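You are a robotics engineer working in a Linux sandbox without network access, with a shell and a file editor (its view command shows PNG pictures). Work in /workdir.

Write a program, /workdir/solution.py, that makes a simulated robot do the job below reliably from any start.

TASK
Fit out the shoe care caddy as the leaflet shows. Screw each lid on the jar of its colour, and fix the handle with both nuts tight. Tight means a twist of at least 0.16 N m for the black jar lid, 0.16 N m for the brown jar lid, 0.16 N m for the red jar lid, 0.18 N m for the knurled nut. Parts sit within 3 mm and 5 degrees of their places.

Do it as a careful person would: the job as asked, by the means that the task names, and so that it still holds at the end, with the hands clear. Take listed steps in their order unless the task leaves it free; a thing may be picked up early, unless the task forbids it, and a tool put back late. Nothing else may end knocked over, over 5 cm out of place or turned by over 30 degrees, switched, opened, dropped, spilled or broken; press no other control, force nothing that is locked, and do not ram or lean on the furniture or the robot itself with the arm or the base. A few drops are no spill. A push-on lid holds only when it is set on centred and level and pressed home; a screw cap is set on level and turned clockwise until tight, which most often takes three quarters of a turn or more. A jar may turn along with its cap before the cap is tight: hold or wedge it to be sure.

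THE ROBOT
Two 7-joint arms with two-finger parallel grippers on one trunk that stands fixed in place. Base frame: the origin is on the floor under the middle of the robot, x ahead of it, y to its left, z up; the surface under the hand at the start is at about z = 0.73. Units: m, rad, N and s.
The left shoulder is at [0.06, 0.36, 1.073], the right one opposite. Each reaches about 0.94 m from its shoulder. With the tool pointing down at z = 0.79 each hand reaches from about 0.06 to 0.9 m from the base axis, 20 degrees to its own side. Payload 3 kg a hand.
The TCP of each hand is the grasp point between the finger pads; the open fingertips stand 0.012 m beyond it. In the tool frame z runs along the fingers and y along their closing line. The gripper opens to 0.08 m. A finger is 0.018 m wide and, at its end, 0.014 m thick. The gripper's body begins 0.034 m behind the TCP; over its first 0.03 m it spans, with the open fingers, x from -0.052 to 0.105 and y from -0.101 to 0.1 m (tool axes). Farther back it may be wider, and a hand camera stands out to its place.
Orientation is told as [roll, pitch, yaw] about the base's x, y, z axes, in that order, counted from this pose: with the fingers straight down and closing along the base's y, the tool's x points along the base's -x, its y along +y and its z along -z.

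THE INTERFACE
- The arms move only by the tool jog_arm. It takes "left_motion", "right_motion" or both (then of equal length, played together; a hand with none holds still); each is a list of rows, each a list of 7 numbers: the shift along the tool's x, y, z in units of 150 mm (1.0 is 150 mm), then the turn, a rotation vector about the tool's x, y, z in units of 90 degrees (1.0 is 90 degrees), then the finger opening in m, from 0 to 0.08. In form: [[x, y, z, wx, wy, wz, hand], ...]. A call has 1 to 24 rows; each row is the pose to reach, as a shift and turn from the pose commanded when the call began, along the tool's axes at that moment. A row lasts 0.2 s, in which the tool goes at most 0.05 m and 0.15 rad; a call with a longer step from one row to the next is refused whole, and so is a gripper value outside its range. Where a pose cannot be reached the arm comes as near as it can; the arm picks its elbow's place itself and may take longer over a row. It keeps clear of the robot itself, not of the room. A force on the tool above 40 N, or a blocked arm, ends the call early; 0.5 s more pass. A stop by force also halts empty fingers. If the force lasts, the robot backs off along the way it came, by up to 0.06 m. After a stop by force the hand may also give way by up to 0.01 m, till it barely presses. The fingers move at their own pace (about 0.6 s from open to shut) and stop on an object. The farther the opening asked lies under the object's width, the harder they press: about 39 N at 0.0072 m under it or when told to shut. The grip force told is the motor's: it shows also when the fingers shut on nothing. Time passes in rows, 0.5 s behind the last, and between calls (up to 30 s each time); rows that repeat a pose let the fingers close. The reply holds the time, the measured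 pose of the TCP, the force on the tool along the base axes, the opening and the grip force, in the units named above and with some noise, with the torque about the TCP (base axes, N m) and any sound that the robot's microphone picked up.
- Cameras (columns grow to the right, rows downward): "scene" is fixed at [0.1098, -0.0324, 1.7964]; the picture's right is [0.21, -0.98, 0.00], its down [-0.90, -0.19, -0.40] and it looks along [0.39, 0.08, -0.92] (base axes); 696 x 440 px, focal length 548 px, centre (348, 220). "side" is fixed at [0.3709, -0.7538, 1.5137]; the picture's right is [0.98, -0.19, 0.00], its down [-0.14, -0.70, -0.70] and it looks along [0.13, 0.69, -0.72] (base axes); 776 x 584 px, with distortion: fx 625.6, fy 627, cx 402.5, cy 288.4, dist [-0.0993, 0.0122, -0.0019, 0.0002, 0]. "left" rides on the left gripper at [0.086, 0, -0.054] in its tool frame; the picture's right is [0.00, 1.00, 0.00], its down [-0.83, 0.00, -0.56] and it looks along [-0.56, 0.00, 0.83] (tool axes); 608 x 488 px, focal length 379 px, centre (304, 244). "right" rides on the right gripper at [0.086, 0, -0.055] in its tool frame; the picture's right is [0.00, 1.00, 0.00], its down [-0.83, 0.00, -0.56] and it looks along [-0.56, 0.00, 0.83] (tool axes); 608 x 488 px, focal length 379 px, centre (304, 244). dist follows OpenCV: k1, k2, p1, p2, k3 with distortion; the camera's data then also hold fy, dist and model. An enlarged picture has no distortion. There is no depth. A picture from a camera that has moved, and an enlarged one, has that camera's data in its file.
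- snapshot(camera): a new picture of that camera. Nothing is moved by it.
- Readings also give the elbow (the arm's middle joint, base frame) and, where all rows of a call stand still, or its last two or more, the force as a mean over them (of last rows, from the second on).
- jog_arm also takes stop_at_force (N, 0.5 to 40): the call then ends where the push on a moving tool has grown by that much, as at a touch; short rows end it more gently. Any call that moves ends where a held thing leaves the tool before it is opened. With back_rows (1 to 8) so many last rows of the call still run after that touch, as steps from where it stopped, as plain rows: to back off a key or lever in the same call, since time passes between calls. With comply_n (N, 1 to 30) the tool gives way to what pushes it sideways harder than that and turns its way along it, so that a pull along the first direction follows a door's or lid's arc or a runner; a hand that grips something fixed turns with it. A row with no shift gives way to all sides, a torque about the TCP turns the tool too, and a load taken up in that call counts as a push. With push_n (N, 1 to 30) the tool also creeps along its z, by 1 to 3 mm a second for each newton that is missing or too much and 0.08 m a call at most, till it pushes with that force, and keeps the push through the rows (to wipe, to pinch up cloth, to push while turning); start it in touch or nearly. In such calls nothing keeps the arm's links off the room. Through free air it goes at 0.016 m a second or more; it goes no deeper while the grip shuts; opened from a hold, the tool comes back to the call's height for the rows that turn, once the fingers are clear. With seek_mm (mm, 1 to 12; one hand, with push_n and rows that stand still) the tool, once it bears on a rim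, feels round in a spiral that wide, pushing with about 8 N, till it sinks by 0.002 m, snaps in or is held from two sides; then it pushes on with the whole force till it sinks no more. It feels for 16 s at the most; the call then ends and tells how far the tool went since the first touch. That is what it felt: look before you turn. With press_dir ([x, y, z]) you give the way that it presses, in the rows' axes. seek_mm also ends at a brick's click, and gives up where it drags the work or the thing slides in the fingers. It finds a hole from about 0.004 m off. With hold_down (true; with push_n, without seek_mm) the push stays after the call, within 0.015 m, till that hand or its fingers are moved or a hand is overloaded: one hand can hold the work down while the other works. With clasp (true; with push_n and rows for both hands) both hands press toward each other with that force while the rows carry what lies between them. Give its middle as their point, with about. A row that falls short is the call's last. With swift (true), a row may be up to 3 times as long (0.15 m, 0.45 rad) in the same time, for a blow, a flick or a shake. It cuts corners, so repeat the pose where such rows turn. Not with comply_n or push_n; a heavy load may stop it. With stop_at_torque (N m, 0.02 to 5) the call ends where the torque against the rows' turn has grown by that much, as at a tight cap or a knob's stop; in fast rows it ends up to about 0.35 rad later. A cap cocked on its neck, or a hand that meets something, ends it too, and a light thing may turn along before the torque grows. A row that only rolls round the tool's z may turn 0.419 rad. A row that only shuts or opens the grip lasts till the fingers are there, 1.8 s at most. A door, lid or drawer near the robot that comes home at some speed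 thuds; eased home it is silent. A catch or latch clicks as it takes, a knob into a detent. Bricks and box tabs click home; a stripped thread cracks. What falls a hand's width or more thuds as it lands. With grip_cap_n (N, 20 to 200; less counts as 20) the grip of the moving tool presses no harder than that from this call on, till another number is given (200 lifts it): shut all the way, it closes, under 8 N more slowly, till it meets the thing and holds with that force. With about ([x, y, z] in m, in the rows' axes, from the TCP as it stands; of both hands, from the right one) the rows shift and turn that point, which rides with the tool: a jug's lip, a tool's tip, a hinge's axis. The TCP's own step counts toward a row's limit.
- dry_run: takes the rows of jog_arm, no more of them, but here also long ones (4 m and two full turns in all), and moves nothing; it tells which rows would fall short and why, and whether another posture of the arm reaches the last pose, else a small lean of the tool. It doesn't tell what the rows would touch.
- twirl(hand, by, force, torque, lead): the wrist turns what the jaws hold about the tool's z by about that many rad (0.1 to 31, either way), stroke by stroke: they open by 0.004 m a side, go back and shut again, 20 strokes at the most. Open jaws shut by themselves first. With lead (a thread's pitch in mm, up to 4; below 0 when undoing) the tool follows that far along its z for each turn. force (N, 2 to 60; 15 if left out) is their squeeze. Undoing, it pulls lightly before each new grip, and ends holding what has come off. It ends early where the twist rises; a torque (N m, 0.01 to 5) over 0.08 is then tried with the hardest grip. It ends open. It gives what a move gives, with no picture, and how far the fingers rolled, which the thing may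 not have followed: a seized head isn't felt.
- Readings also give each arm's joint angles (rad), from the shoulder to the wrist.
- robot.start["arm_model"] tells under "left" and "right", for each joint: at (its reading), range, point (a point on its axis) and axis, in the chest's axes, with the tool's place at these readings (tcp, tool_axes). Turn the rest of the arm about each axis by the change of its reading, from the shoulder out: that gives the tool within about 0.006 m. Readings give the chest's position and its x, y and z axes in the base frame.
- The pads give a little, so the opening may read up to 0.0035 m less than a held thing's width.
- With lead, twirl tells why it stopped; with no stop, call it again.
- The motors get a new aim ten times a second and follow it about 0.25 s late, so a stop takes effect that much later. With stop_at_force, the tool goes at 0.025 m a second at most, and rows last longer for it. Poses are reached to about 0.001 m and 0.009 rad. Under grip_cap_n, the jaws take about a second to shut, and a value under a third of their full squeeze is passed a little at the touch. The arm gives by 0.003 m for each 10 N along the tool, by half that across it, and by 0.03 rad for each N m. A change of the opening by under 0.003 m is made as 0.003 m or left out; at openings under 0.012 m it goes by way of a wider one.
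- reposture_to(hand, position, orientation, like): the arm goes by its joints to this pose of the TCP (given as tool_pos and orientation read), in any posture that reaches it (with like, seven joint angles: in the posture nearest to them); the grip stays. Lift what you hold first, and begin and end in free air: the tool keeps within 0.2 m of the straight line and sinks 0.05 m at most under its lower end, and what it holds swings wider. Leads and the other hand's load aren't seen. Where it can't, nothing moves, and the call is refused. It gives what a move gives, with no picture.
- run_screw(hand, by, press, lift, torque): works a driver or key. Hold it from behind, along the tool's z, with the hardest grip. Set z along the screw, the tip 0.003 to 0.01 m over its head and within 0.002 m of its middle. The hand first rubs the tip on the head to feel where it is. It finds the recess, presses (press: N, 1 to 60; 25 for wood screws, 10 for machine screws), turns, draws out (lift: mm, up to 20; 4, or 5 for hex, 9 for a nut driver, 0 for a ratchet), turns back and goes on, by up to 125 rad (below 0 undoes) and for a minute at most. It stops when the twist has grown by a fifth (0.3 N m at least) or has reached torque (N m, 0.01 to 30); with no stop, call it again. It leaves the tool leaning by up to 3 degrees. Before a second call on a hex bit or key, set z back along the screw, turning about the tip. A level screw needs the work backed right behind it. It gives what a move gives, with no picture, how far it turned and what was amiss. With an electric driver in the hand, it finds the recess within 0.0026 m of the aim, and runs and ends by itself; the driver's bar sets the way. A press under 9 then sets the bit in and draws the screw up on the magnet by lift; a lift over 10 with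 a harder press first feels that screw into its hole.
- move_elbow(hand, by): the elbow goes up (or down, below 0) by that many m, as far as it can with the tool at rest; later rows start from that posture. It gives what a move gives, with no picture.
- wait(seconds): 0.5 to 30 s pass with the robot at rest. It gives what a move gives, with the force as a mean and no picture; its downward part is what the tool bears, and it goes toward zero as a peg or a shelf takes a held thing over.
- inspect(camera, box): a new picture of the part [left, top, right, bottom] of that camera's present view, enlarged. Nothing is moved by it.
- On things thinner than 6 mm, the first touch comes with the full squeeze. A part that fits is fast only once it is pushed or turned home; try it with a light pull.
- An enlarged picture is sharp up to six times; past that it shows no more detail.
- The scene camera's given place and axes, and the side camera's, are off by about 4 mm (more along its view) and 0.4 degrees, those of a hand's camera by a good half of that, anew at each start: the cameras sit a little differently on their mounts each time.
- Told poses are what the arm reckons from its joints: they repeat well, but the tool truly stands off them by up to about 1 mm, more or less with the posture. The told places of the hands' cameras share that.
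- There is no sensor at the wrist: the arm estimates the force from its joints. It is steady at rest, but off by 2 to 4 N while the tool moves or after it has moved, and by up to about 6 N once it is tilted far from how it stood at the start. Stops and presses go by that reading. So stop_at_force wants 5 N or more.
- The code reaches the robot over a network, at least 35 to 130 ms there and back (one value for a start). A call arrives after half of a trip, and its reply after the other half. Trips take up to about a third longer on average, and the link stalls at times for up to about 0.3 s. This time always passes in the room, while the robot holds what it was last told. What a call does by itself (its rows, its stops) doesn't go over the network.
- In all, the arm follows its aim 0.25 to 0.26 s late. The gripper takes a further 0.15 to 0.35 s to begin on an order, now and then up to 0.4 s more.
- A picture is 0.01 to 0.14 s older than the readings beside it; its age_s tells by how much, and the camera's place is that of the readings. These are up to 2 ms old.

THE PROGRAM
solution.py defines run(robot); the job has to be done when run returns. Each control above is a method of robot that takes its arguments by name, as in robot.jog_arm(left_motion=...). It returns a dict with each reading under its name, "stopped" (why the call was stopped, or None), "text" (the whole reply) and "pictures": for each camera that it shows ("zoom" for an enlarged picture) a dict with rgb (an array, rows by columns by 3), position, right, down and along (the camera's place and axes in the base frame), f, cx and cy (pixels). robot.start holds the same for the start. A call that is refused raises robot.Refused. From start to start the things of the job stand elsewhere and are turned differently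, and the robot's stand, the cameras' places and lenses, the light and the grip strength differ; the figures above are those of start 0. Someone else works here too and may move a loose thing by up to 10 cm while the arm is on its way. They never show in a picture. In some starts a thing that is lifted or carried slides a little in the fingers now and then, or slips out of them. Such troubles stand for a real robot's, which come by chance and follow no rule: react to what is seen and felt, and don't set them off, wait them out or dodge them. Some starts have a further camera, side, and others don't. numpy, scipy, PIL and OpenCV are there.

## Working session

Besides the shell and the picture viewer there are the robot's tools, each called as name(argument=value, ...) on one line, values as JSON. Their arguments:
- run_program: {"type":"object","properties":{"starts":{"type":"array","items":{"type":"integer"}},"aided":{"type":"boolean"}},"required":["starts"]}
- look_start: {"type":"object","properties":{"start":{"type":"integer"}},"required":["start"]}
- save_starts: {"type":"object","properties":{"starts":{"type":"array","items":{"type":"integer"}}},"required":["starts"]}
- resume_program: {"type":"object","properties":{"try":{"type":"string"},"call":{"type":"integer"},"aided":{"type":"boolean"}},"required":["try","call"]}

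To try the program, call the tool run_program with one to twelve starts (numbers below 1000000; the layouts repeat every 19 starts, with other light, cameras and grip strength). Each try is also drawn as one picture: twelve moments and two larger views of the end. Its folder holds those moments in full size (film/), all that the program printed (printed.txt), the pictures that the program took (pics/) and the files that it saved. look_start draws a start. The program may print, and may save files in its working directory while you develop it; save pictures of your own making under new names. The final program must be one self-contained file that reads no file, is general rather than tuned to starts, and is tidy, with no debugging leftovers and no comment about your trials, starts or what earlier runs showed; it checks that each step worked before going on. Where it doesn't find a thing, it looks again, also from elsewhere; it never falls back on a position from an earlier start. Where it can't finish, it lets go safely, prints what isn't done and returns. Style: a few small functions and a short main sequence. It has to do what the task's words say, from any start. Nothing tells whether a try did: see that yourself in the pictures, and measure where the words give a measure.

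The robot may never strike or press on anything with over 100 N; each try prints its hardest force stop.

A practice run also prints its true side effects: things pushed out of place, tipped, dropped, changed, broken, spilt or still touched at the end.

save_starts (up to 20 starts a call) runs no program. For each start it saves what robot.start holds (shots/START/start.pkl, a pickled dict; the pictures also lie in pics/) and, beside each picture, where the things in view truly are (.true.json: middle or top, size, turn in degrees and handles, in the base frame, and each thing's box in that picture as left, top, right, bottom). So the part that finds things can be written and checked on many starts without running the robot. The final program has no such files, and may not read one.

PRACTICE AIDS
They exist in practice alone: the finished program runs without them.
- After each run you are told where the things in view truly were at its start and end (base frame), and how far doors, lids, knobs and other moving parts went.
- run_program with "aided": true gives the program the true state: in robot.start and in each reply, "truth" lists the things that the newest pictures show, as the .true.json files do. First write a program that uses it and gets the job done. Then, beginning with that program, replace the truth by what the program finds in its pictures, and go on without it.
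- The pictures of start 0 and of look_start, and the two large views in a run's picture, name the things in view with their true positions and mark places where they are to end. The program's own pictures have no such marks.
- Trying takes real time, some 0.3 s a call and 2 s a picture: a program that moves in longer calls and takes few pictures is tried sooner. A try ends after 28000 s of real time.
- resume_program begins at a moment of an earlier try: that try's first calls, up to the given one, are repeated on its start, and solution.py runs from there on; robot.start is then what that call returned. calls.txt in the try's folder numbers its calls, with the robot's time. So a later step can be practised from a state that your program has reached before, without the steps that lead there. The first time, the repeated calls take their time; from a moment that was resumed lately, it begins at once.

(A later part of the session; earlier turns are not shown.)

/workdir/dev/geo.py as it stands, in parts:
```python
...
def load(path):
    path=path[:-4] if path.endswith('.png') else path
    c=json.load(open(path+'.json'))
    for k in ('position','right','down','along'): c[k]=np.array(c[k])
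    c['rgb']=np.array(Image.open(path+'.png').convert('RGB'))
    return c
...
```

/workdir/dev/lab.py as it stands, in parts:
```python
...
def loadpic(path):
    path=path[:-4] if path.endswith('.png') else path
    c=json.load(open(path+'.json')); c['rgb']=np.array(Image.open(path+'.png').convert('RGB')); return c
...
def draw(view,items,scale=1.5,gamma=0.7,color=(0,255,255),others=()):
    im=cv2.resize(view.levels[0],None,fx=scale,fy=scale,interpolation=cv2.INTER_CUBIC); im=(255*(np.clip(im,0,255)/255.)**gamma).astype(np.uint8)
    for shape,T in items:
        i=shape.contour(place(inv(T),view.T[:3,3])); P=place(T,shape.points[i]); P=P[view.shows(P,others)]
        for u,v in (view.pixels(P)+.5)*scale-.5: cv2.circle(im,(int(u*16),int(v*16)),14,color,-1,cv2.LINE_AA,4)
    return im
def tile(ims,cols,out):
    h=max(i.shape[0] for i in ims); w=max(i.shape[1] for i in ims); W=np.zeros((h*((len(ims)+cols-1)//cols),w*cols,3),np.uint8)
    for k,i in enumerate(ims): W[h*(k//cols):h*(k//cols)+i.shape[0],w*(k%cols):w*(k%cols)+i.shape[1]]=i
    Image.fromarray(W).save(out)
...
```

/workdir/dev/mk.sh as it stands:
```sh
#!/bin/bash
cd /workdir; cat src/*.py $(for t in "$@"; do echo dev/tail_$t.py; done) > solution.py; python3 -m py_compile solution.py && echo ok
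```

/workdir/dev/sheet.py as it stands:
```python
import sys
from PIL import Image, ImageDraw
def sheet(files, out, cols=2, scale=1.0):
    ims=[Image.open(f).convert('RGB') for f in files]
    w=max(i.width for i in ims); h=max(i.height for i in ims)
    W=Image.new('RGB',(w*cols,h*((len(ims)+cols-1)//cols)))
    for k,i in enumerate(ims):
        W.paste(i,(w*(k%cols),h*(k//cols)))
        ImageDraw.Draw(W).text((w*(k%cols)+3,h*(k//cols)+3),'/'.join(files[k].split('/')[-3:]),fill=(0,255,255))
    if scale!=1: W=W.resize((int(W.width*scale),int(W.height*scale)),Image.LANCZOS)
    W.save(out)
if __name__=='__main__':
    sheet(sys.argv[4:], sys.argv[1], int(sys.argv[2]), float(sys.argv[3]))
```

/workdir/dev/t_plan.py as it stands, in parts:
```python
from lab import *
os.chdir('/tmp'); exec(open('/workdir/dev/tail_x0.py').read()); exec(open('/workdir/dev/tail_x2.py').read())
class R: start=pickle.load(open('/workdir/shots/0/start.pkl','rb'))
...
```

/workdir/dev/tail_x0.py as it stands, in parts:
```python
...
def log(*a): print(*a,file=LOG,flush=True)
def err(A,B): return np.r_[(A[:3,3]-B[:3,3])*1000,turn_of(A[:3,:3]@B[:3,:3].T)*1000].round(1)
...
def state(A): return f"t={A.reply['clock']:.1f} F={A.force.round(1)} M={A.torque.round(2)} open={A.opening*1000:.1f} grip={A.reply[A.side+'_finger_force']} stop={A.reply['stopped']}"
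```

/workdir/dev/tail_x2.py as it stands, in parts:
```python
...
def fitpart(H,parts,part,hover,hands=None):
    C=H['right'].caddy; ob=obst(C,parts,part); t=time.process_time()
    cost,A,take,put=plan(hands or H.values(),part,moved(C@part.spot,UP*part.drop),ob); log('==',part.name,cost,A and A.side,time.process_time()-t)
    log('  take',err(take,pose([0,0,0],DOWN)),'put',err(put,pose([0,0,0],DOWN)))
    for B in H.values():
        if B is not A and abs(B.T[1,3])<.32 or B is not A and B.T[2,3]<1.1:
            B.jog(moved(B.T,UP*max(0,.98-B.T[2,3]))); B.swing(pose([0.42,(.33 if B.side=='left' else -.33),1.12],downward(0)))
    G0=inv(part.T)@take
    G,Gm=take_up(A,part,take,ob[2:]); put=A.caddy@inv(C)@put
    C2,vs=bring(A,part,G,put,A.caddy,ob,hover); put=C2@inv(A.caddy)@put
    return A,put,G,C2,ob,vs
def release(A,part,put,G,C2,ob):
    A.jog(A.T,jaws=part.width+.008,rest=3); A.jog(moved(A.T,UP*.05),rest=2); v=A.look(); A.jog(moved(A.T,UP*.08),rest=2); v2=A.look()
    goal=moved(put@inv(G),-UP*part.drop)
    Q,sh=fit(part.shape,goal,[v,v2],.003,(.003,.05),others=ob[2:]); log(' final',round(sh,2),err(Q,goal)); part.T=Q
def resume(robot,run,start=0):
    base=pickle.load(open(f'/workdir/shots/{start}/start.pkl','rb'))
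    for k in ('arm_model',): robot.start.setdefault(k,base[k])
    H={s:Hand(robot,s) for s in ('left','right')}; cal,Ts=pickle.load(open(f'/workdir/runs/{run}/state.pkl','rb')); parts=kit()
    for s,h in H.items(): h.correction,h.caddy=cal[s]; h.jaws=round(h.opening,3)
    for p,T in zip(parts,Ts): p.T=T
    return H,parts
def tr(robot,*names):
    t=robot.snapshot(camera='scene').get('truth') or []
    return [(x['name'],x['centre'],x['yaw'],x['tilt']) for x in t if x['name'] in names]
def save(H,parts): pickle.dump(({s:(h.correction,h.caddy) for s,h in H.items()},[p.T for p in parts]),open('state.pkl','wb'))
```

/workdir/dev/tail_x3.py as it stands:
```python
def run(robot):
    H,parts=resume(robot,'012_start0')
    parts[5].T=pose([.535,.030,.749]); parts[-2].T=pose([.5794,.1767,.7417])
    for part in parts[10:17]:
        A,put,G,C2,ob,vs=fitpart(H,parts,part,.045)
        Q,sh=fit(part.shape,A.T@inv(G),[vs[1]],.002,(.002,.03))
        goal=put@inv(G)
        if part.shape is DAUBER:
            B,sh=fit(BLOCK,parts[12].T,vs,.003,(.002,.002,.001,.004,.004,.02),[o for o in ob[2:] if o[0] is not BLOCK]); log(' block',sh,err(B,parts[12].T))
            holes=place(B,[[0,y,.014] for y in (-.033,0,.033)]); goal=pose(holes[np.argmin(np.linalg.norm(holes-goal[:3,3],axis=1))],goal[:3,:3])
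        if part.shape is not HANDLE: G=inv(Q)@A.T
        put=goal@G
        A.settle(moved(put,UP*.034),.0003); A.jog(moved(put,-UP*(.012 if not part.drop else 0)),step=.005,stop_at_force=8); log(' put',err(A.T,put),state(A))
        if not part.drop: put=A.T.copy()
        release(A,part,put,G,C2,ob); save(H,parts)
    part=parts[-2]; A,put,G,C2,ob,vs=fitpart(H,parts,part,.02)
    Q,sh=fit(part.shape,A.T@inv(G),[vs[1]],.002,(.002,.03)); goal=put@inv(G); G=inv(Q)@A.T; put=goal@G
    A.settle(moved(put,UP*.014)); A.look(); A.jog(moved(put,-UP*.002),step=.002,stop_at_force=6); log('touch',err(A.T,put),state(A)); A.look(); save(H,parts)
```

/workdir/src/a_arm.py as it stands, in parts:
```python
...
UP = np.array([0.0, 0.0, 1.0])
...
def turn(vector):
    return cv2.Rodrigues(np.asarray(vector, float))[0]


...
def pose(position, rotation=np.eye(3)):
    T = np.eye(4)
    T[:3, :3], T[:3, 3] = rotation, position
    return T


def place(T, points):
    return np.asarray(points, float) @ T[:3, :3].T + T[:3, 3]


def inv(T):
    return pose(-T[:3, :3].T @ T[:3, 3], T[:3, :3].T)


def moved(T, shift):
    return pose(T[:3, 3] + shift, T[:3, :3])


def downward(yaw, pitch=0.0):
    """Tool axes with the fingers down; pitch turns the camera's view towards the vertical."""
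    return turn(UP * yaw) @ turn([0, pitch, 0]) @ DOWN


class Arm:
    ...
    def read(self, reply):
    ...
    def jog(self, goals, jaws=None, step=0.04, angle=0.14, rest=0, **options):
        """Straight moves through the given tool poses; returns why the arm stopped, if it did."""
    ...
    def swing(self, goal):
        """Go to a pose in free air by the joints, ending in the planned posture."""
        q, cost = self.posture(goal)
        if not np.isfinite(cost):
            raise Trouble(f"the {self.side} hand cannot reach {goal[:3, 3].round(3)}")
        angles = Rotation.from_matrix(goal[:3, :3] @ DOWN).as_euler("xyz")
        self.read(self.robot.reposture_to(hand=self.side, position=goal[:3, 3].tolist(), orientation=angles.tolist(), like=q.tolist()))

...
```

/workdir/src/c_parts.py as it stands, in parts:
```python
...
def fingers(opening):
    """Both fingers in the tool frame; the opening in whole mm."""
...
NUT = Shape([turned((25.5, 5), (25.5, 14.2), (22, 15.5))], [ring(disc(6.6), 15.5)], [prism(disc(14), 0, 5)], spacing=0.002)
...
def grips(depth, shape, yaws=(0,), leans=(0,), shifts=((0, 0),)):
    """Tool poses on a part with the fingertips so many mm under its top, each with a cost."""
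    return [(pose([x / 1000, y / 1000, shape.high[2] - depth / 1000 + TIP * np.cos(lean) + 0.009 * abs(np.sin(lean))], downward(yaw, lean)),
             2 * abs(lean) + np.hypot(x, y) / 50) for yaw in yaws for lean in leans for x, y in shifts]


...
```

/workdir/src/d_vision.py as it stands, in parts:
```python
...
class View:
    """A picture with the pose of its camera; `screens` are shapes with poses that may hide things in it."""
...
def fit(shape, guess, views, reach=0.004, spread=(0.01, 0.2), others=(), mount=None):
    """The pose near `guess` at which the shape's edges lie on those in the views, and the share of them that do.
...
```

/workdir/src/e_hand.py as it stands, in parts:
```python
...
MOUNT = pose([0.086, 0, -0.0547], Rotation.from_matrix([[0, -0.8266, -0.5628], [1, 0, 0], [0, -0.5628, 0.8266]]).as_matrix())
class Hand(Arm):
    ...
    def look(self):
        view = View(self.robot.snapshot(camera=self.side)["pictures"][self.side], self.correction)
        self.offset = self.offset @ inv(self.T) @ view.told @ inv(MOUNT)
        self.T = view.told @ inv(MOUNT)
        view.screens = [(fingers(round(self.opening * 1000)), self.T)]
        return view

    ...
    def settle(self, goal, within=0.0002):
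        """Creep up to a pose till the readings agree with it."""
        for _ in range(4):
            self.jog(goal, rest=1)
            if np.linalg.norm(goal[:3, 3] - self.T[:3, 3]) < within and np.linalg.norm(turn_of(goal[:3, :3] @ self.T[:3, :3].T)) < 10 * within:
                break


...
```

```bash
cd /workdir; r=runs/017_start0/pics; ls $r/*.png | sed 's/.*\///' | tr '\n' ' '; f=($(ls $r/*_right.png)); python3 dev/sheet.py pics/a.png 4 0.62 ${f[3]} ${f[6]} ${f[13]} ${f[15]} ${f[16]} ${f[17]} ${f[18]} ${f[19]} shots/3/pics/*scene.png shots/7/pics/*scene.png shots/4/pics/*scene.png shots/12/pics/*scene.png
```

```text
218_right.png 220_right.png 226_right.png 229_right.png 231_right.png 240_right.png 242_right.png 247_right.png 249_right.png 254_right.png 256_right.png 258_right.png 267_right.png 269_right.png 274_right.png 276_right.png 281_right.png 284_right.png 287_right.png 294_right.png 296_right.png 
```

View /workdir/pics/a.png

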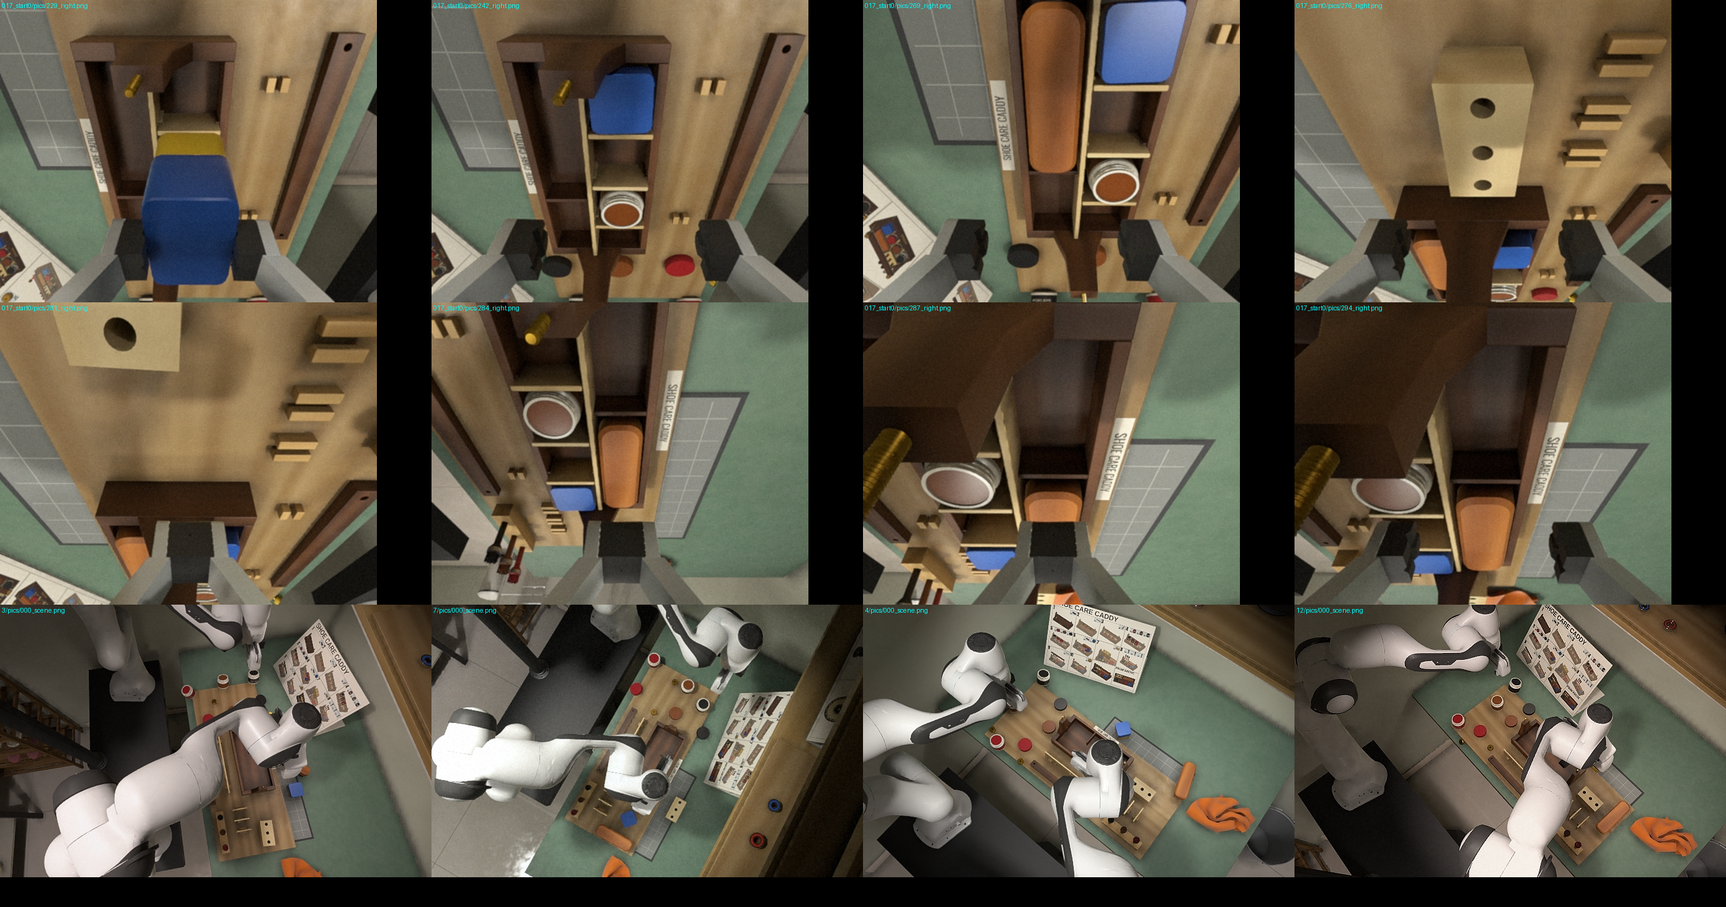

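```bash
cd /workdir; tail -6 runs/017_start0/calls.txt; python3 - <<'E'
s=open('dev/tail_x2.py').read()
s=s.replace("""        if B is not A and abs(B.T[1,3])<.32 or B is not A and B.T[2,3]<1.1:
            B.jog(moved(B.T,UP*max(0,.98-B.T[2,3]))); B.swing(pose([0.42,(.33 if B.side=='left' else -.33),1.12],downward(0)))""",
"""        park=pose([.42,.36,1.12] if B.side=='left' else [.33,-.66,1.12],downward(0))
        if B is not A and np.linalg.norm(B.T[:3,3]-park[:3,3])>.02:
            B.jog(moved(B.T,UP*max(0,.98-B.T[2,3]))); B.swing(park)""")
open('dev/tail_x2.py','w').write(s)
s=open('dev/tail_x3.py').read()
s=s.replace("resume(robot,'012_start0')","resume(robot,'017_start0'); parts[12].T=pose([.584,-.345,.741],turn(UP*-.05))").replace("parts[10:17]","parts[12:17]")
open('dev/tail_x3.py','w').write(s)
E
dev/mk.sh x0 x2 x3
```

```text
253 325.8 s jog_arm
254 325.9 s snapshot
255 327.3 s jog_arm
256 327.4 s snapshot
257 331.1 s jog_arm
258 334.6 s reposture_to
ok
```

resume_program(try="017_start0", call=255, aided=true)

```text
start 0: the program crashed; ended at 505 s after 129 calls; force stops 0; side effects: none; picture: runs/018_start0/film.png
truly, at the start (base frame, m): long divider middle [0.441, -0.009, 0.763], turned -90.0 degrees; short divider middle [0.473, -0.214, 0.763], turned -90.0 degrees; short divider middle [0.473, -0.256, 0.763], turned -90.0 degrees; short divider middle [0.473, -0.298, 0.763], turned -90.0 degrees; black cream jar middle [0.621, 0.393, 0.763], turned 10.0 degrees; black cream dauber middle [0.388, -0.234, 0.789], turned -90.0 degrees; brown cream jar middle [0.527, 0.347, 0.766], turned -124.0 degrees; brown cream dauber middle [0.388, -0.289, 0.789], turned -90.0 degrees; red cream jar middle [0.375, 0.398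, 0.762], turned -29.0 degrees; red cream dauber middle [0.388, -0.344, 0.789], turned -90.0 degrees; dauber block middle [0.558, -0.254, 0.763], turned -90.0 degrees; shine sponge middle [0.724, -0.301, 0.754], turned 131.0 degrees; horsehair brush middle [0.591, -0.391, 0.763], turned -175.0 degrees; caddy handle middle [0.385, -0.009, 0.748], turned -90.0 degrees; black jar lid middle [0.655, 0.239, 0.748], turned -113.0 degrees; brown jar lid middle [0.538, 0.236, 0.748], turned -90.0 degrees
truly, at the end (base frame, m): long divider middle [0.57, -0.01, 0.771], turned -90.0 degrees; short divider middle [0.537, 0.06, 0.771], turned 90.0 degrees; short divider middle [0.537, -0.009, 0.771], turned 90.0 degrees; short divider middle [0.537, -0.079, 0.771], turned 90.0 degrees; black cream jar middle [0.621, 0.393, 0.763], turned 10.0 degrees; black cream dauber middle [0.603, 0.106, 0.809], turned 37.0 degrees; brown cream jar middle [0.535, 0.03, 0.774], turned -153.0 degrees; brown cream dauber middle [0.602, 0.074, 0.809], turned -58.0 degrees; red cream jar middle [0.375, 0.398, 0.761], turned -29.0 degrees; red cream dauber middle [0.602, 0.041, 0.809], turned -60.0 degrees; dauber block middle [0.602, 0.074, 0.771], turned 89.0 degrees; shine sponge middle [0.538, -0.113, 0.773], turned -88.0 degrees; horsehair brush middle [0.603, -0.062, 0.771], turned -90.0 degrees; caddy handle middle [0.568, -0.009, 0.866], turned -90.0 degrees; black jar lid middle [0.655, 0.239, 0.748], turned -113.0 degrees; brown jar lid middle [0.538, 0.236, 0.748], turned -90.0 degrees
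Traceback (most recent call last):
  File "solution.py", line 611, in run
    part=parts[-2]; A,put,G,C2,ob,vs=fitpart(H,parts,part,.02)
                                     ~~~~~~~^^^^^^^^^^^^^^^^^^
  File "solution.py", line 572, in fitpart
    log('  take',err(take,pose([0,0,0],DOWN)),'put',err(put,pose([0,0,0],DOWN)))
                 ~~~^^^^^^^^^^^^^^^^^^^^^^^^^
  File "solution.py", line 526, in err
    def err(A,B): return np.r_[(A[:3,3]-B[:3,3])*1000,turn_of(A[:3,:3]@B[:3,:3].T)*1000].round(1)
                                ~^^^^^^
TypeError: 'NoneType' object is not subscriptable
```

```bash
cd /workdir; d=$(ls -d runs/* | tail -1); echo $d; cut -c1-140 $d/log.txt | grep -v '^ down\|^  take'; tail -3 $d/calls.txt
```

```text
runs/018_start0
== dauber block 3.407801684180981 right 0.724017879
dauber block seen 0.95 [ 0.5 -1.  -0.2  0.   0.  -1. ]
 shut [-0.2 -0.1 -0.7  2.2  0.6 -4.3] t=344.0 F=[-0.6 -1.4  2. ] M=[ 0.21 -0.1  -0.12] open=47.7 grip=38.9 stop=None
 in hand 0.94 [-0.2  0.1 -0.6  1.5 -0.3 -4.3] t=345.1 F=[-0.2 -1.4 -0.5] M=[ 0.08 -0.03 -0.33] open=47.7 grip=39.2 stop=None
 in hand 0.91 [-0.1  0.1 -0.5  2.4  0.9 -4.6] t=352.6 F=[ 0.5 -1.   0. ] M=[ 0.19  0.07 -0.02] open=47.7 grip=39.2 stop=None
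 in hand 0.85 [-0.1  0.  -0.6  4.1  0.9 -5.3] t=354.3 F=[-0.8 -0.3 -0.9] M=[ 0.1  -0.24 -0.06] open=47.7 grip=38.9 stop=None
 caddy 0.75 [ 0.4 -0.3  0.6  1.1  0.5 -0.2]
 put [ 0.1 -0.1 -0.1 -0.8  3.8 -1.5] t=360.4 F=[ 0.2 -0.5  1.3] M=[ 0.23  0.06 -0.01] open=47.7 grip=38.9 stop=None
 final 0.9 [ 0.2  0.1  0.1 -4.1 -0.5 -2.1]
== black dauber 1.530924667533823 left 2.472157581
black dauber seen 0.77 [   1.1    0.2    0.3    0.1    0.5 -112.2]
 shut [ 0.1 -0.3  0.3 -8.4  3.7 -4.9] t=383.5 F=[0.  0.7 1.8] M=[-0.26 -0.04  0.09] open=21.8 grip=39.5 stop=None
 in hand 0.79 [ -1.2   0.7  -1.8  -8.  -34.9   3.2] t=384.6 F=[ 0.5 -0.3  0. ] M=[-0.09 -0.04 -0.3 ] open=21.8 grip=39.2 stop=None
 in hand 0.73 [-0.   0.6 -0.2 -6.9 -0.2 -1.2] t=393.3 F=[ 1.5 -0.2 -0.3] M=[0.11 0.19 0.01] open=21.8 grip=39.3 stop=None
 in hand 0.78 [ 1.7  0.6 -2.  -5.7 -7.4  5.5] t=395.0 F=[-0.8  1.7  0.7] M=[-0.15 -0.1   0.  ] open=21.8 grip=38.8 stop=None
 caddy 0.85 [-0.2 -0.8 -0.2 -1.2 -0.1  2.1]
 block 0.912074509913062 [ 0.1  0.   1.6  0.7  0.8 -0.5]
 put [ 0.3 -0.2 -2.8 -2.1 -0.4  1.5] t=401.8 F=[1.7 0.  3.3] M=[ 0.09  0.26 -0.2 ] open=21.8 grip=39.1 stop=stopped in row 10 (left hand): t
 final 0.77 [  1.1  -1.1   0.4  -8.2 -10.3  -1.7]
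== brown dauber 1.5365186086084475 left 2.523840991
brown dauber seen 0.8 [  1.    0.1   0.4  -0.6   0.1 -37.2]
 shut [-0.8 -0.2  0.6 -5.   1.  -2.9] t=423.4 F=[0.9 1.  2.3] M=[-0.16  0.06  0.03] open=22.2 grip=39.3 stop=None
 in hand 0.72 [-0.2  0.1 -0.7  0.3 -4.2 -0.1] t=424.6 F=[ 0.9  0.6 -1.2] M=[-0.04  0.09 -0.11] open=22.2 grip=39.0 stop=None
 in hand 0.67 [-0.4  0.1  0.1  3.6  5.1 -1. ] t=428.7 F=[-1.3  0.5  0.6] M=[-0.1  -0.08  0.01] open=22.2 grip=39.1 stop=None
 in hand 0.75 [-0.7  0.1 -0.2  3.4 -3.  -0.1] t=430.3 F=[0.2 0.6 0.9] M=[-0.02 -0.03 -0.06] open=22.2 grip=39.4 stop=None
 caddy 0.77 [-0.1 -0.5  0.  -0.  -0.4  2.1]
 block 0.7890122919801169 [-0.1 -0.1  1.4  1.9  1.6 -5.3]
 put [ 0.1 -0.1 -2.7 -2.4 -3.3  3.3] t=437.1 F=[ 1.2 -0.3  0. ] M=[-0.11  0.03 -0.11] open=22.2 grip=39.2 stop=stopped in row 10 (left hand)
 final 0.76 [-0.3 -0.6  0.1 -9.5  1.3 -1.9]
== red dauber 1.5453085925404821 left 2.8304910089999993
red dauber seen 0.81 [0.6 0.2 1.3 0.2 0.5 2.5]
 shut [ 0.   0.5 -0.5 -3.  -0.9 -0.7] t=454.0 F=[2.  1.9 2.3] M=[-0.27  0.19 -0.02] open=22.2 grip=38.8 stop=None
 in hand 0.75 [ -1.1  -0.5  -1.6   7.7 -26.8   2.4] t=455.2 F=[-0.4 -0.2 -0.8] M=[ 0.1   0.09 -0.09] open=22.2 grip=39.0 stop=None
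 in hand 0.76 [-0.2 -0.5  0.2  7.2  5.7 -2. ] t=459.3 F=[0.5 0.2 1.4] M=[ 0.04  0.09 -0.08] open=22.2 grip=39.2 stop=None
 in hand 0.8 [ -1.6  -0.4  -0.7   9.7 -21.1   0.7] t=461.0 F=[-1.   0.9  0.1] M=[ 0.03 -0.02 -0.08] open=22.2 grip=38.8 stop=None
 caddy 0.78 [-0.  -0.7  0.5 -1.3 -0.6  1.9]
 block 0.8234711268248511 [ 0.1 -0.1  1.8  2.9 -0.3 -5. ]
 put [ 0.1 -0.2 -2.6 -5.4 -1.9 -0.6] t=467.8 F=[1.  0.1 0.9] M=[ 0.09  0.2  -0.12] open=22.2 grip=39.4 stop=stopped in row 10 (left hand): t
 final 0.67 [ -0.9  -1.7   3.6 -10.8   8.3  -8. ]
== handle 1.5306257856143684 right 0.42991335500000005
handle seen 0.83 [ 0.4 -0.8 -0.3  0.2  0.1  3.4]
 shut [ 0.6 -0.6  0.6 -7.4  0.1 -4.1] t=487.5 F=[-1.7 -1.5  3.1] M=[ 0.52 -0.23  0.14] open=25.2 grip=39.1 stop=None
 in hand 0.91 [ 0.   0.2  0.7  0.6 -2.4 -3.4] t=488.7 F=[-0.7 -1.4  0.3] M=[ 0.09 -0.24  0.04] open=25.2 grip=38.8 stop=None
 in hand 0.88 [ 0.1  0.1  0.3  0.4 13.7 -6.9] t=492.2 F=[-0.6 -0.6  0.5] M=[-0.11 -0.06 -0.06] open=25.2 grip=38.3 stop=None
 in hand 0.82 [ 0.   0.2  0.8  0.7 -0.5 -3.3] t=493.9 F=[-0.2 -1.6  0.1] M=[ 0.28 -0.22 -0.04] open=25.2 grip=38.9 stop=None
 caddy 0.83 [ 0.1 -1.   0.8 -1.4  0.5  0.7]
 put [-0.3  0.3 -0.1 -3.  -4.6  1.3] t=500.6 F=[-0.1 -1.2  1.8] M=[0.21 0.04 0.07] open=25.2 grip=38.9 stop=stopped in row 10 (right hand): 
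 final 0.81 [-0.3 -1.4 -0.2 10.  23.7  2.8]
== nut inf None 0.3421460819999993
382 503.6 s snapshot
383 505.2 s jog_arm
384 505.3 s snapshot
```

```bash
cd /workdir; cat > dev/tail_x3.py <<'E'
def run(robot):
    H,parts=resume(robot,'018_start0'); part=parts[-2]; spot,holds=part.spot,part.holds
    part.spot=pose([-.13,0,0]); part.holds=grips(10,NUT,leans=(0,.25,-.25,.45,-.45))
    A,put,G,C2,ob,vs=fitpart(H,parts,part,.02)
    A.jog(moved(put,-UP*.003),step=.005,stop_at_force=6); log(' put',err(A.T,put),state(A)); release(A,part,A.T.copy(),G,C2,ob)
    part.spot,part.holds=spot,holds
    A,put,G,C2,ob,vs=fitpart(H,parts,part,.02)
    Q,sh=fit(part.shape,A.T@inv(G),[vs[1]],.002,(.002,.002,.002,.005,.005,.01)); goal=put@inv(G); G=inv(Q)@A.T; put=goal@G
    A.settle(moved(put,UP*.014)); A.look(); A.jog(moved(put,-UP*.002),step=.002,stop_at_force=6); log('touch',err(A.T,put),state(A)); A.look(); save(H,parts)
    for k in range(3):
        A.read(robot.twirl(hand=A.side,by=6.28,force=15,torque=.25,lead=1.0)); log(err(A.T,put),state(A)); log([l for l in A.reply['text'].split('\n') if not l.startswith(('left_','right_','chest','clock'))]); A.look()
E
dev/mk.sh x0 x2 x3
```

```text
ok
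```

resume_program(try="018_start0", call=383, aided=true)

```text
start 0: the program ran to its end; ended at 648 s after 51 calls; force stops 0; side effects: none; picture: runs/019_start0/film.png
truly, at the start (base frame, m): long divider middle [0.441, -0.009, 0.763], turned -90.0 degrees; short divider middle [0.473, -0.214, 0.763], turned -90.0 degrees; short divider middle [0.473, -0.256, 0.763], turned -90.0 degrees; short divider middle [0.473, -0.298, 0.763], turned -90.0 degrees; black cream jar middle [0.621, 0.393, 0.763], turned 10.0 degrees; black cream dauber middle [0.388, -0.234, 0.789], turned -90.0 degrees; brown cream jar middle [0.527, 0.347, 0.766], turned -124.0 degrees; brown cream dauber middle [0.388, -0.289, 0.789], turned -90.0 degrees; red cream jar middle [0.375, 0.398, 0.762], turned -29.0 degrees; red cream dauber middle [0.388, -0.344, 0.789], turned -90.0 degrees; dauber block middle [0.558, -0.254, 0.763], turned -90.0 degrees; shine sponge middle [0.724, -0.301, 0.754], turned 131.0 degrees; horsehair brush middle [0.591, -0.391, 0.763], turned -175.0 degrees; caddy handle middle [0.385, -0.009, 0.748], turned -90.0 degrees; black jar lid middle [0.655, 0.239, 0.748], turned -113.0 degrees; brown jar lid middle [0.538, 0.236, 0.748], turned -90.0 degrees
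truly, at the end (base frame, m): long divider middle [0.57, -0.01, 0.771], turned -90.0 degrees; short divider middle [0.537, 0.06, 0.771], turned 90.0 degrees; short divider middle [0.537, -0.009, 0.771], turned 90.0 degrees; short divider middle [0.537, -0.079, 0.771], turned 90.0 degrees; black cream dauber middle [0.603, 0.106, 0.809], turned 37.0 degrees; brown cream jar middle [0.535, 0.03, 0.774], turned -153.0 degrees; brown cream dauber middle [0.602, 0.073, 0.809], turned -58.0 degrees; red cream jar middle [0.375, 0.398, 0.761], turned -29.0 degrees; red cream dauber middle [0.602, 0.041, 0.809], turned -60.0 degrees; dauber block middle [0.602, 0.074, 0.771], turned 89.0 degrees; shine sponge middle [0.537, -0.113, 0.773], turned -88.0 degrees; horsehair brush middle [0.603, -0.062, 0.771], turned -90.0 degrees; caddy handle middle [0.568, -0.009, 0.866], turned -90.0 degrees; black jar lid middle [0.655, 0.239, 0.748], turned -113.0 degrees; brown jar lid middle [0.538, 0.236, 0.748], turned -90.0 degrees; red jar lid middle [0.423, 0.232, 0.748], turned -16.0 degrees
```

```bash
cd /workdir; d=$(ls -d runs/* | tail -1); echo $d; cut -c1-420 $d/log.txt | grep -v '^ down'; tail -12 $d/calls.txt; python3 dev/sheet.py pics/a.png 4 0.7 $(ls $d/pics/*.png | tail -12)
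```

```text
runs/019_start0
== nut 3.2254944467270215 left 1.789006776
  take [  579.4   176.7   761.9  -352.9  -352.9 -1541.8] put [ 438.6   -9.7  760.6 -176.8 -427.7 -769.7]
nut seen 0.89 [-0.4  0.6  0.7 -0.3  0.2  7. ]
 shut [ 0.   0.5 -0.3  0.6 -0.3  1.8] t=521.5 F=[-0.5  1.5  1. ] M=[ 0.   -0.02  0.09] open=24.4 grip=39.5 stop=None
 in hand 0.75 [-0.1  0.  -0.2  0.5 -0.3 -0.3] t=522.6 F=[0.1 1.  0.3] M=[-0.04  0.23 -0.08] open=24.4 grip=38.5 stop=None
 in hand 0.82 [-0.9  0.1  0.4 -2.  -3.   1. ] t=525.8 F=[0.2 2.2 0.8] M=[-0.08  0.15 -0.15] open=24.4 grip=39.1 stop=None
 in hand 0.79 [-0.3  0.1 -0.  -2.9 -3.5  1.4] t=527.5 F=[0.2 1.3 1.2] M=[-0.1   0.09  0.01] open=24.4 grip=39.0 stop=None
 caddy 0.72 [ 0.  -0.5  0.1  1.1 -1.5  3.9]
 put [ 0.6  0.1  0.7  0.9 -2.  -2.8] t=529.9 F=[0.3 1.8 0.6] M=[-0.16  0.1  -0.07] open=24.4 grip=38.7 stop=stopped in row 7 (left hand): the force on the tool changed by as much as was asked; the commanded pose now lies on the row's line, as far along as the tool got
 final 0.86 [ 0.7 -0.6 -0.2 -7.2 -2.5 -1.8]
== nut 1.5265290716184094 left 0.43884346900000004
  take [ 440.2  -10.6  758.6   -3.3   -7.1 -524. ] put [ 568.2  134.1  889.    -1.4    1.  2620.1]
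nut seen 0.85 [ 0.1 -0.4 -0.4 -0.2 -0.2 29.8]
 shut [ 0.1  0.3 -0.4 -0.1  0.8 -3.1] t=545.7 F=[0.7 0.7 1.2] M=[-0.04  0.01 -0.13] open=22.9 grip=39.2 stop=None
 in hand 0.83 [ 0.4  0.1 -0.9 -3.2  5.1 -0.1] t=546.9 F=[ 1.5  0.1 -0.5] M=[-0.08 -0.09 -0.14] open=22.9 grip=39.4 stop=None
 in hand 0.8 [ 0.1 -0.1 -0.7  8.7 10.1 -0.1] t=554.5 F=[-1.6  1.5  1.7] M=[-0.22 -0.3  -0.07] open=22.9 grip=39.0 stop=None
 in hand 0.81 [-0.1  0.  -0.5  1.  13.1 -0.1] t=556.2 F=[0.2 0.5 0.3] M=[-0.06 -0.16 -0.04] open=22.9 grip=39.3 stop=None
 caddy 0.78 [-0.2 -0.6  0.3  0.6 -0.   0.2]
touch [ 0.1  0.6  8.7 -0.7  1.5 -1.7] t=562.1 F=[0.5 0.3 2.1] M=[ 0.05  0.14 -0.03] open=22.9 grip=38.8 stop=stopped in row 5 (left hand): the force on the tool changed by as much as was asked; the commanded pose now lies on the row's line, as far along as the tool got
[0.  0.3 8.3 7.3 4.3 2.6] t=590.4 F=[0.3 1.2 1.7] M=[-0.19 -0.08 -0.04] open=37.4 grip=0.0 stop=None
['fingers rolled: 6.283', 'strokes: 3']
[-0.5  0.2  7.5  9.7  1.   2.5] t=619.6 F=[0.2 0.5 0.7] M=[-0.05 -0.02 -0.01] open=36.3 grip=0.1 stop=None
['fingers rolled: 6.283', 'strokes: 3']
[-0.6  0.5  6.5 17.  -0.8 10.3] t=648.2 F=[2.3 0.5 0.4] M=[0.05 0.28 0.05] open=36.3 grip=0.1 stop=None
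['fingers rolled: 6.283', 'strokes: 3']
423 558.4 s jog_arm
424 559.4 s jog_arm
425 560.4 s jog_arm
426 560.5 s snapshot
427 562.1 s jog_arm
428 562.2 s snapshot
429 590.4 s twirl
430 590.4 s snapshot
431 619.6 s twirl
432 619.6 s snapshot
433 648.2 s twirl
434 648.3 s snapshot
```

View /workdir/pics/a.png

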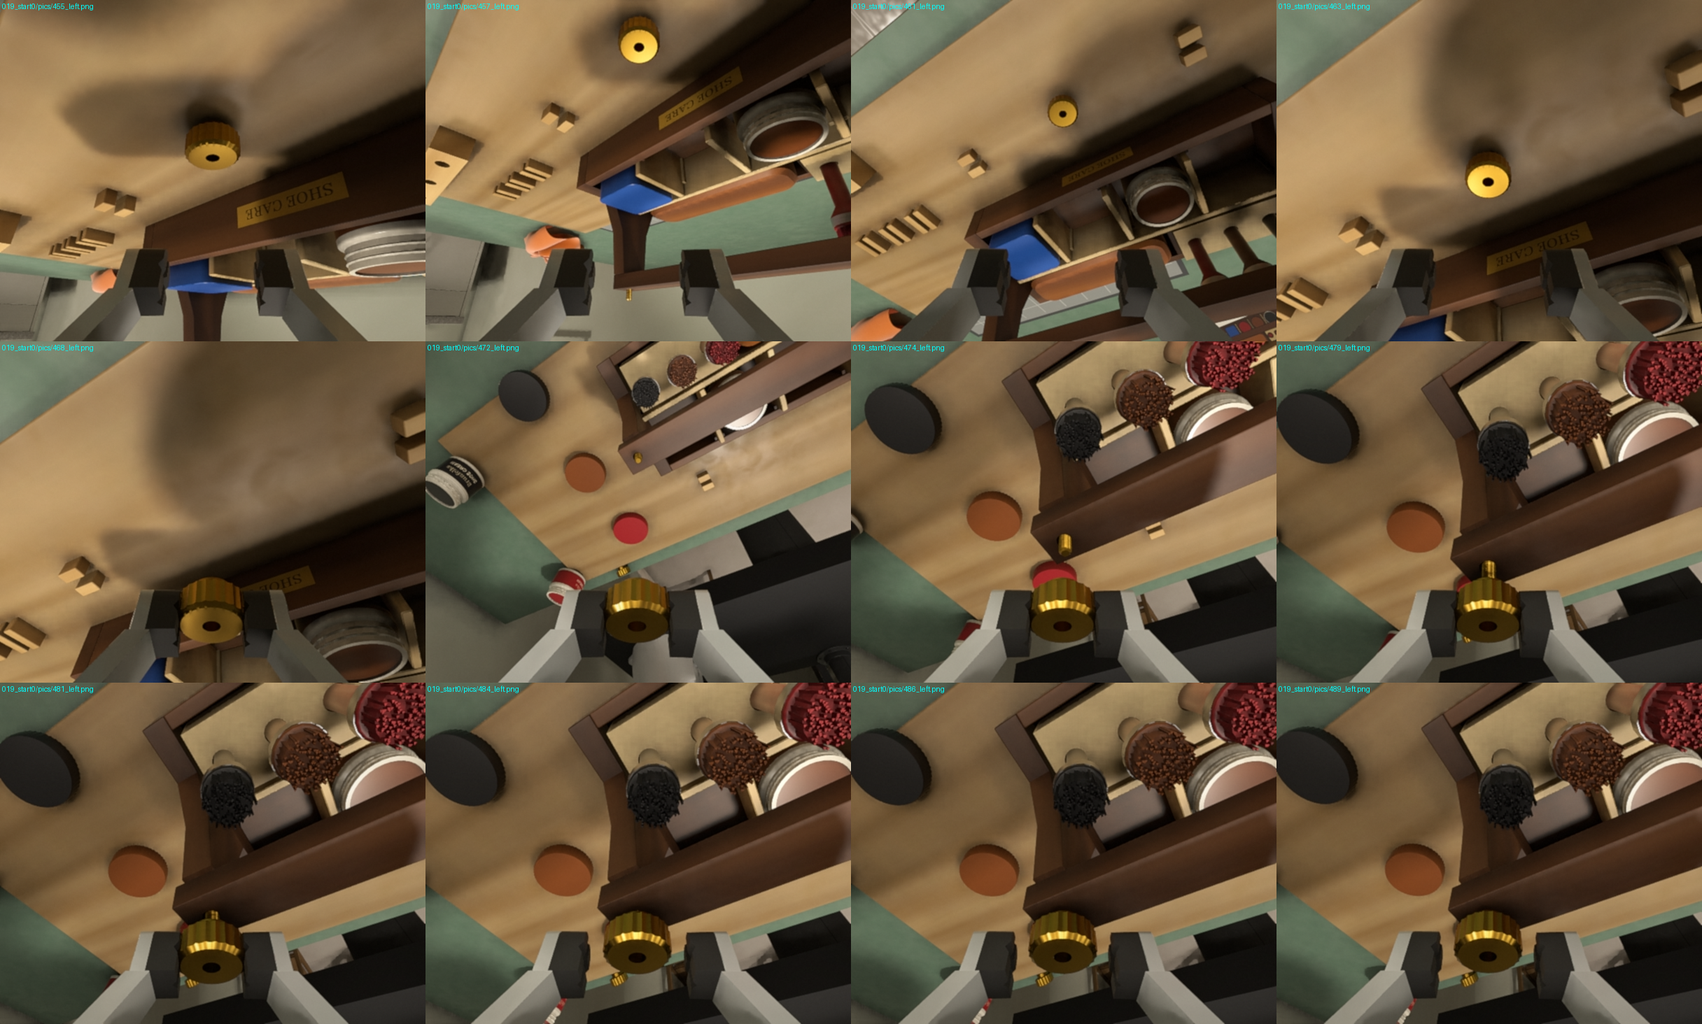

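```bash
cd /workdir/dev; cat > t1.py <<'E'
from lab import *
cal,Ts=pickle.load(open('../runs/019_start0/state.pkl','rb')); E,C=cal['left']; ims=[]
for n in (479,481,484,486,489):
    v=View(loadpic(f'../runs/019_start0/pics/{n}_left'),E); T=v.told@inv(MOUNT); v.screens=[(fingers(23 if n<482 else 37),T)]
    best=max((fit(NUT,pose(place(T,[0,0,d])),[v],.002,(.001,.001,.004,.005,.005,.01)) for d in (.016,.019,.022)),key=lambda r:r[1])
    print(n,(place(inv(C),best[0][:3,3])*1000).round(1),round(best[1],2),(place(inv(T),best[0][:3,3])*1000).round(1)); ims.append(draw(v,[(NUT,best[0])],2.5)[650:1150,500:1020])
tile(ims,3,'../pics/a.png')
E
python3 t1.py
```

```text
479 [  0.1 142.9 146.6] 0.8 [-0.2  0.1 16.1]
481 [  0.  143.  141.2] 0.8 [-0.1  0.1 16. ]
484 [ -0.2 142.7 137.2] 0.83 [-0.   0.2 20. ]
486 [  0.  142.7 136. ] 0.83 [ 0.2  0.2 20. ]
489 [ -0.5 142.9 135.1] 0.84 [ 0.2  0.3 20.3]
```

```bash
cd /workdir; cat > dev/tail_x3.py <<'E'
def run(robot):
    H,parts=resume(robot,'019_start0'); A=H['left']; C=A.caddy
    def see():
        v=A.look(); Q,sh=fit(NUT,pose(place(A.T,[0,0,.02])),[v],.002,(.001,.001,.004,.005,.005,.01)); log('nut',(place(inv(C),Q[:3,3])*1000).round(1),round(sh,2),(place(inv(A.T),Q[:3,3])*1000).round(1)); return Q
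    Q=see(); A.jog(pose(Q[:3,3]+UP*.018,downward(2.6)),rest=1)
    for k in range(2):
        A.read(robot.twirl(hand=A.side,by=31,force=15,torque=.25,lead=1.0)); log(state(A)); log([l for l in A.reply['text'].split('\n') if not l.startswith(('left_','right_','chest','clock'))]); Q=see()
    for th in (.15,.2,.25,.3,.35,.4):
        A.jog(pose(Q[:3,3]+UP*.018,downward(2.6)),jaws=.036,rest=1); A.jog(A.T,jaws=0,rest=2)
        A.jog(A.T@pose([0,0,0],turn(UP*.6)),angle=.04,stop_at_torque=th); log(th,2.6-np.arctan2(-A.T[0,1],A.T[1,1]),state(A)[:150]); A.jog(A.T,jaws=.036,rest=2)
    see(); log(tr(robot,'caddy handle'))
E
dev/mk.sh x0 x2 x3
```

```text
ok
```

resume_program(try="019_start0", call=433, aided=true)

```text
start 0: the program ran to its end; ended at 778 s after 32 calls; force stops 0; side effects: none; picture: runs/020_start0/film.png
truly, at the start (base frame, m): long divider middle [0.441, -0.009, 0.763], turned -90.0 degrees; short divider middle [0.473, -0.214, 0.763], turned -90.0 degrees; short divider middle [0.473, -0.256, 0.763], turned -90.0 degrees; short divider middle [0.473, -0.298, 0.763], turned -90.0 degrees; black cream jar middle [0.621, 0.393, 0.763], turned 10.0 degrees; black cream dauber middle [0.388, -0.234, 0.789], turned -90.0 degrees; brown cream jar middle [0.527, 0.347, 0.766], turned -124.0 degrees; brown cream dauber middle [0.388, -0.289, 0.789], turned -90.0 degrees; red cream jar middle [0.375, 0.398, 0.762], turned -29.0 degrees; red cream dauber middle [0.388, -0.344, 0.789], turned -90.0 degrees; dauber block middle [0.558, -0.254, 0.763], turned -90.0 degrees; shine sponge middle [0.724, -0.301, 0.754], turned 131.0 degrees; horsehair brush middle [0.591, -0.391, 0.763], turned -175.0 degrees; caddy handle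 middle [0.385, -0.009, 0.748], turned -90.0 degrees; black jar lid middle [0.655, 0.239, 0.748], turned -113.0 degrees; brown jar lid middle [0.538, 0.236, 0.748], turned -90.0 degrees
truly, at the end (base frame, m): long divider middle [0.569, -0.009, 0.771], turned -89.0 degrees; short divider middle [0.535, 0.06, 0.771], turned 90.0 degrees; short divider middle [0.536, -0.009, 0.771], turned 91.0 degrees; short divider middle [0.536, -0.078, 0.771], turned 91.0 degrees; black cream jar middle [0.621, 0.394, 0.762], turned 10.0 degrees; black cream dauber middle [0.601, 0.107, 0.809], turned 37.0 degrees; brown cream jar middle [0.533, 0.03, 0.774], turned -153.0 degrees; brown cream dauber middle [0.6, 0.074, 0.809], turned -57.0 degrees; red cream jar middle [0.375, 0.398, 0.761], turned -29.0 degrees; red cream dauber middle [0.6, 0.041, 0.809], turned -59.0 degrees; dauber block middle [0.6, 0.075, 0.771], turned 90.0 degrees; shine sponge middle [0.537, -0.112, 0.773], turned -87.0 degrees; horsehair brush middle [0.602, -0.061, 0.771], turned -89.0 degrees; caddy handle middle [0.567, -0.008, 0.866], turned -89.0 degrees; black jar lid middle [0.655, 0.239, 0.748], turned -113.0 degrees; brown jar lid middle [0.538, 0.236, 0.748], turned -90.0 degrees
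```

```bash
cd /workdir; d=$(ls -d runs/* | tail -1); echo $d; cut -c1-420 $d/log.txt
```

```text
runs/020_start0
nut [ -0.7 143.  134.9] 0.85 [ 0.2  0.3 20.3]
t=712.8 F=[-0.1  0.6  0.4] M=[-0.03  0.13 -0.05] open=36.3 grip=0.0 stop=None
['fingers rolled: 16.406', 'strokes: 6']
nut [ -2.3 143.1 132.6] 0.86 [ 0.1  0.2 19.6]
t=739.2 F=[1.3 0.7 1. ] M=[-0.05  0.17 -0.17] open=36.6 grip=0.1 stop=the twist at the wrist rose to the torque asked for
['fingers rolled: 2.601', 'strokes: 3', 'stopped: the twist at the wrist rose to the torque asked for']
nut [ -3.1 142.9 132.4] 0.83 [-0.3  0.3 19.7]
0.15 0.025510542879523257 t=743.3 F=[ 1.1 -0.3 -0.8] M=[-0.21  0.17 -0.42] open=24.4 grip=39.1 stop=stopped in row 2 (left hand): the torque grew by the amount asked; the comma
0.2 0.011502443642859905 t=748.3 F=[ 0.7 -0.2  1.2] M=[ 0.05  0.17 -0.42] open=24.4 grip=38.8 stop=stopped in row 2 (left hand): the torque grew by the amount asked; the comma
0.25 0.03250244364285981 t=753.5 F=[1.6 0.6 1.2] M=[-0.04  0.23 -0.29] open=24.4 grip=38.6 stop=stopped in row 3 (left hand): the torque grew by the amount asked; the commande
0.3 0.3945021449763799 t=761.2 F=[0.3 0.6 0.7] M=[-0.04  0.02 -0.27] open=22.9 grip=39.2 stop=stopped in row 12 (left hand): the torque grew by the amount asked; the command
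0.35 0.3935021449763796 t=769.5 F=[ 0.3 -0.2  1.1] M=[ 0.02 -0.17 -0.32] open=22.9 grip=39.2 stop=stopped in row 13 (left hand): the torque grew by the amount asked; the comm
0.4 0.14950195335449123 t=776.1 F=[0.3 1.9 1.4] M=[-0.1  -0.01 -0.33] open=24.4 grip=38.8 stop=stopped in row 6 (left hand): the torque grew by the amount asked; the commande
nut [ -3.3 143.7 132. ] 0.84 [ 0.3  0.1 18.4]
[('caddy handle', [0.567, -0.008, 0.866], -89.0, 0)]
```

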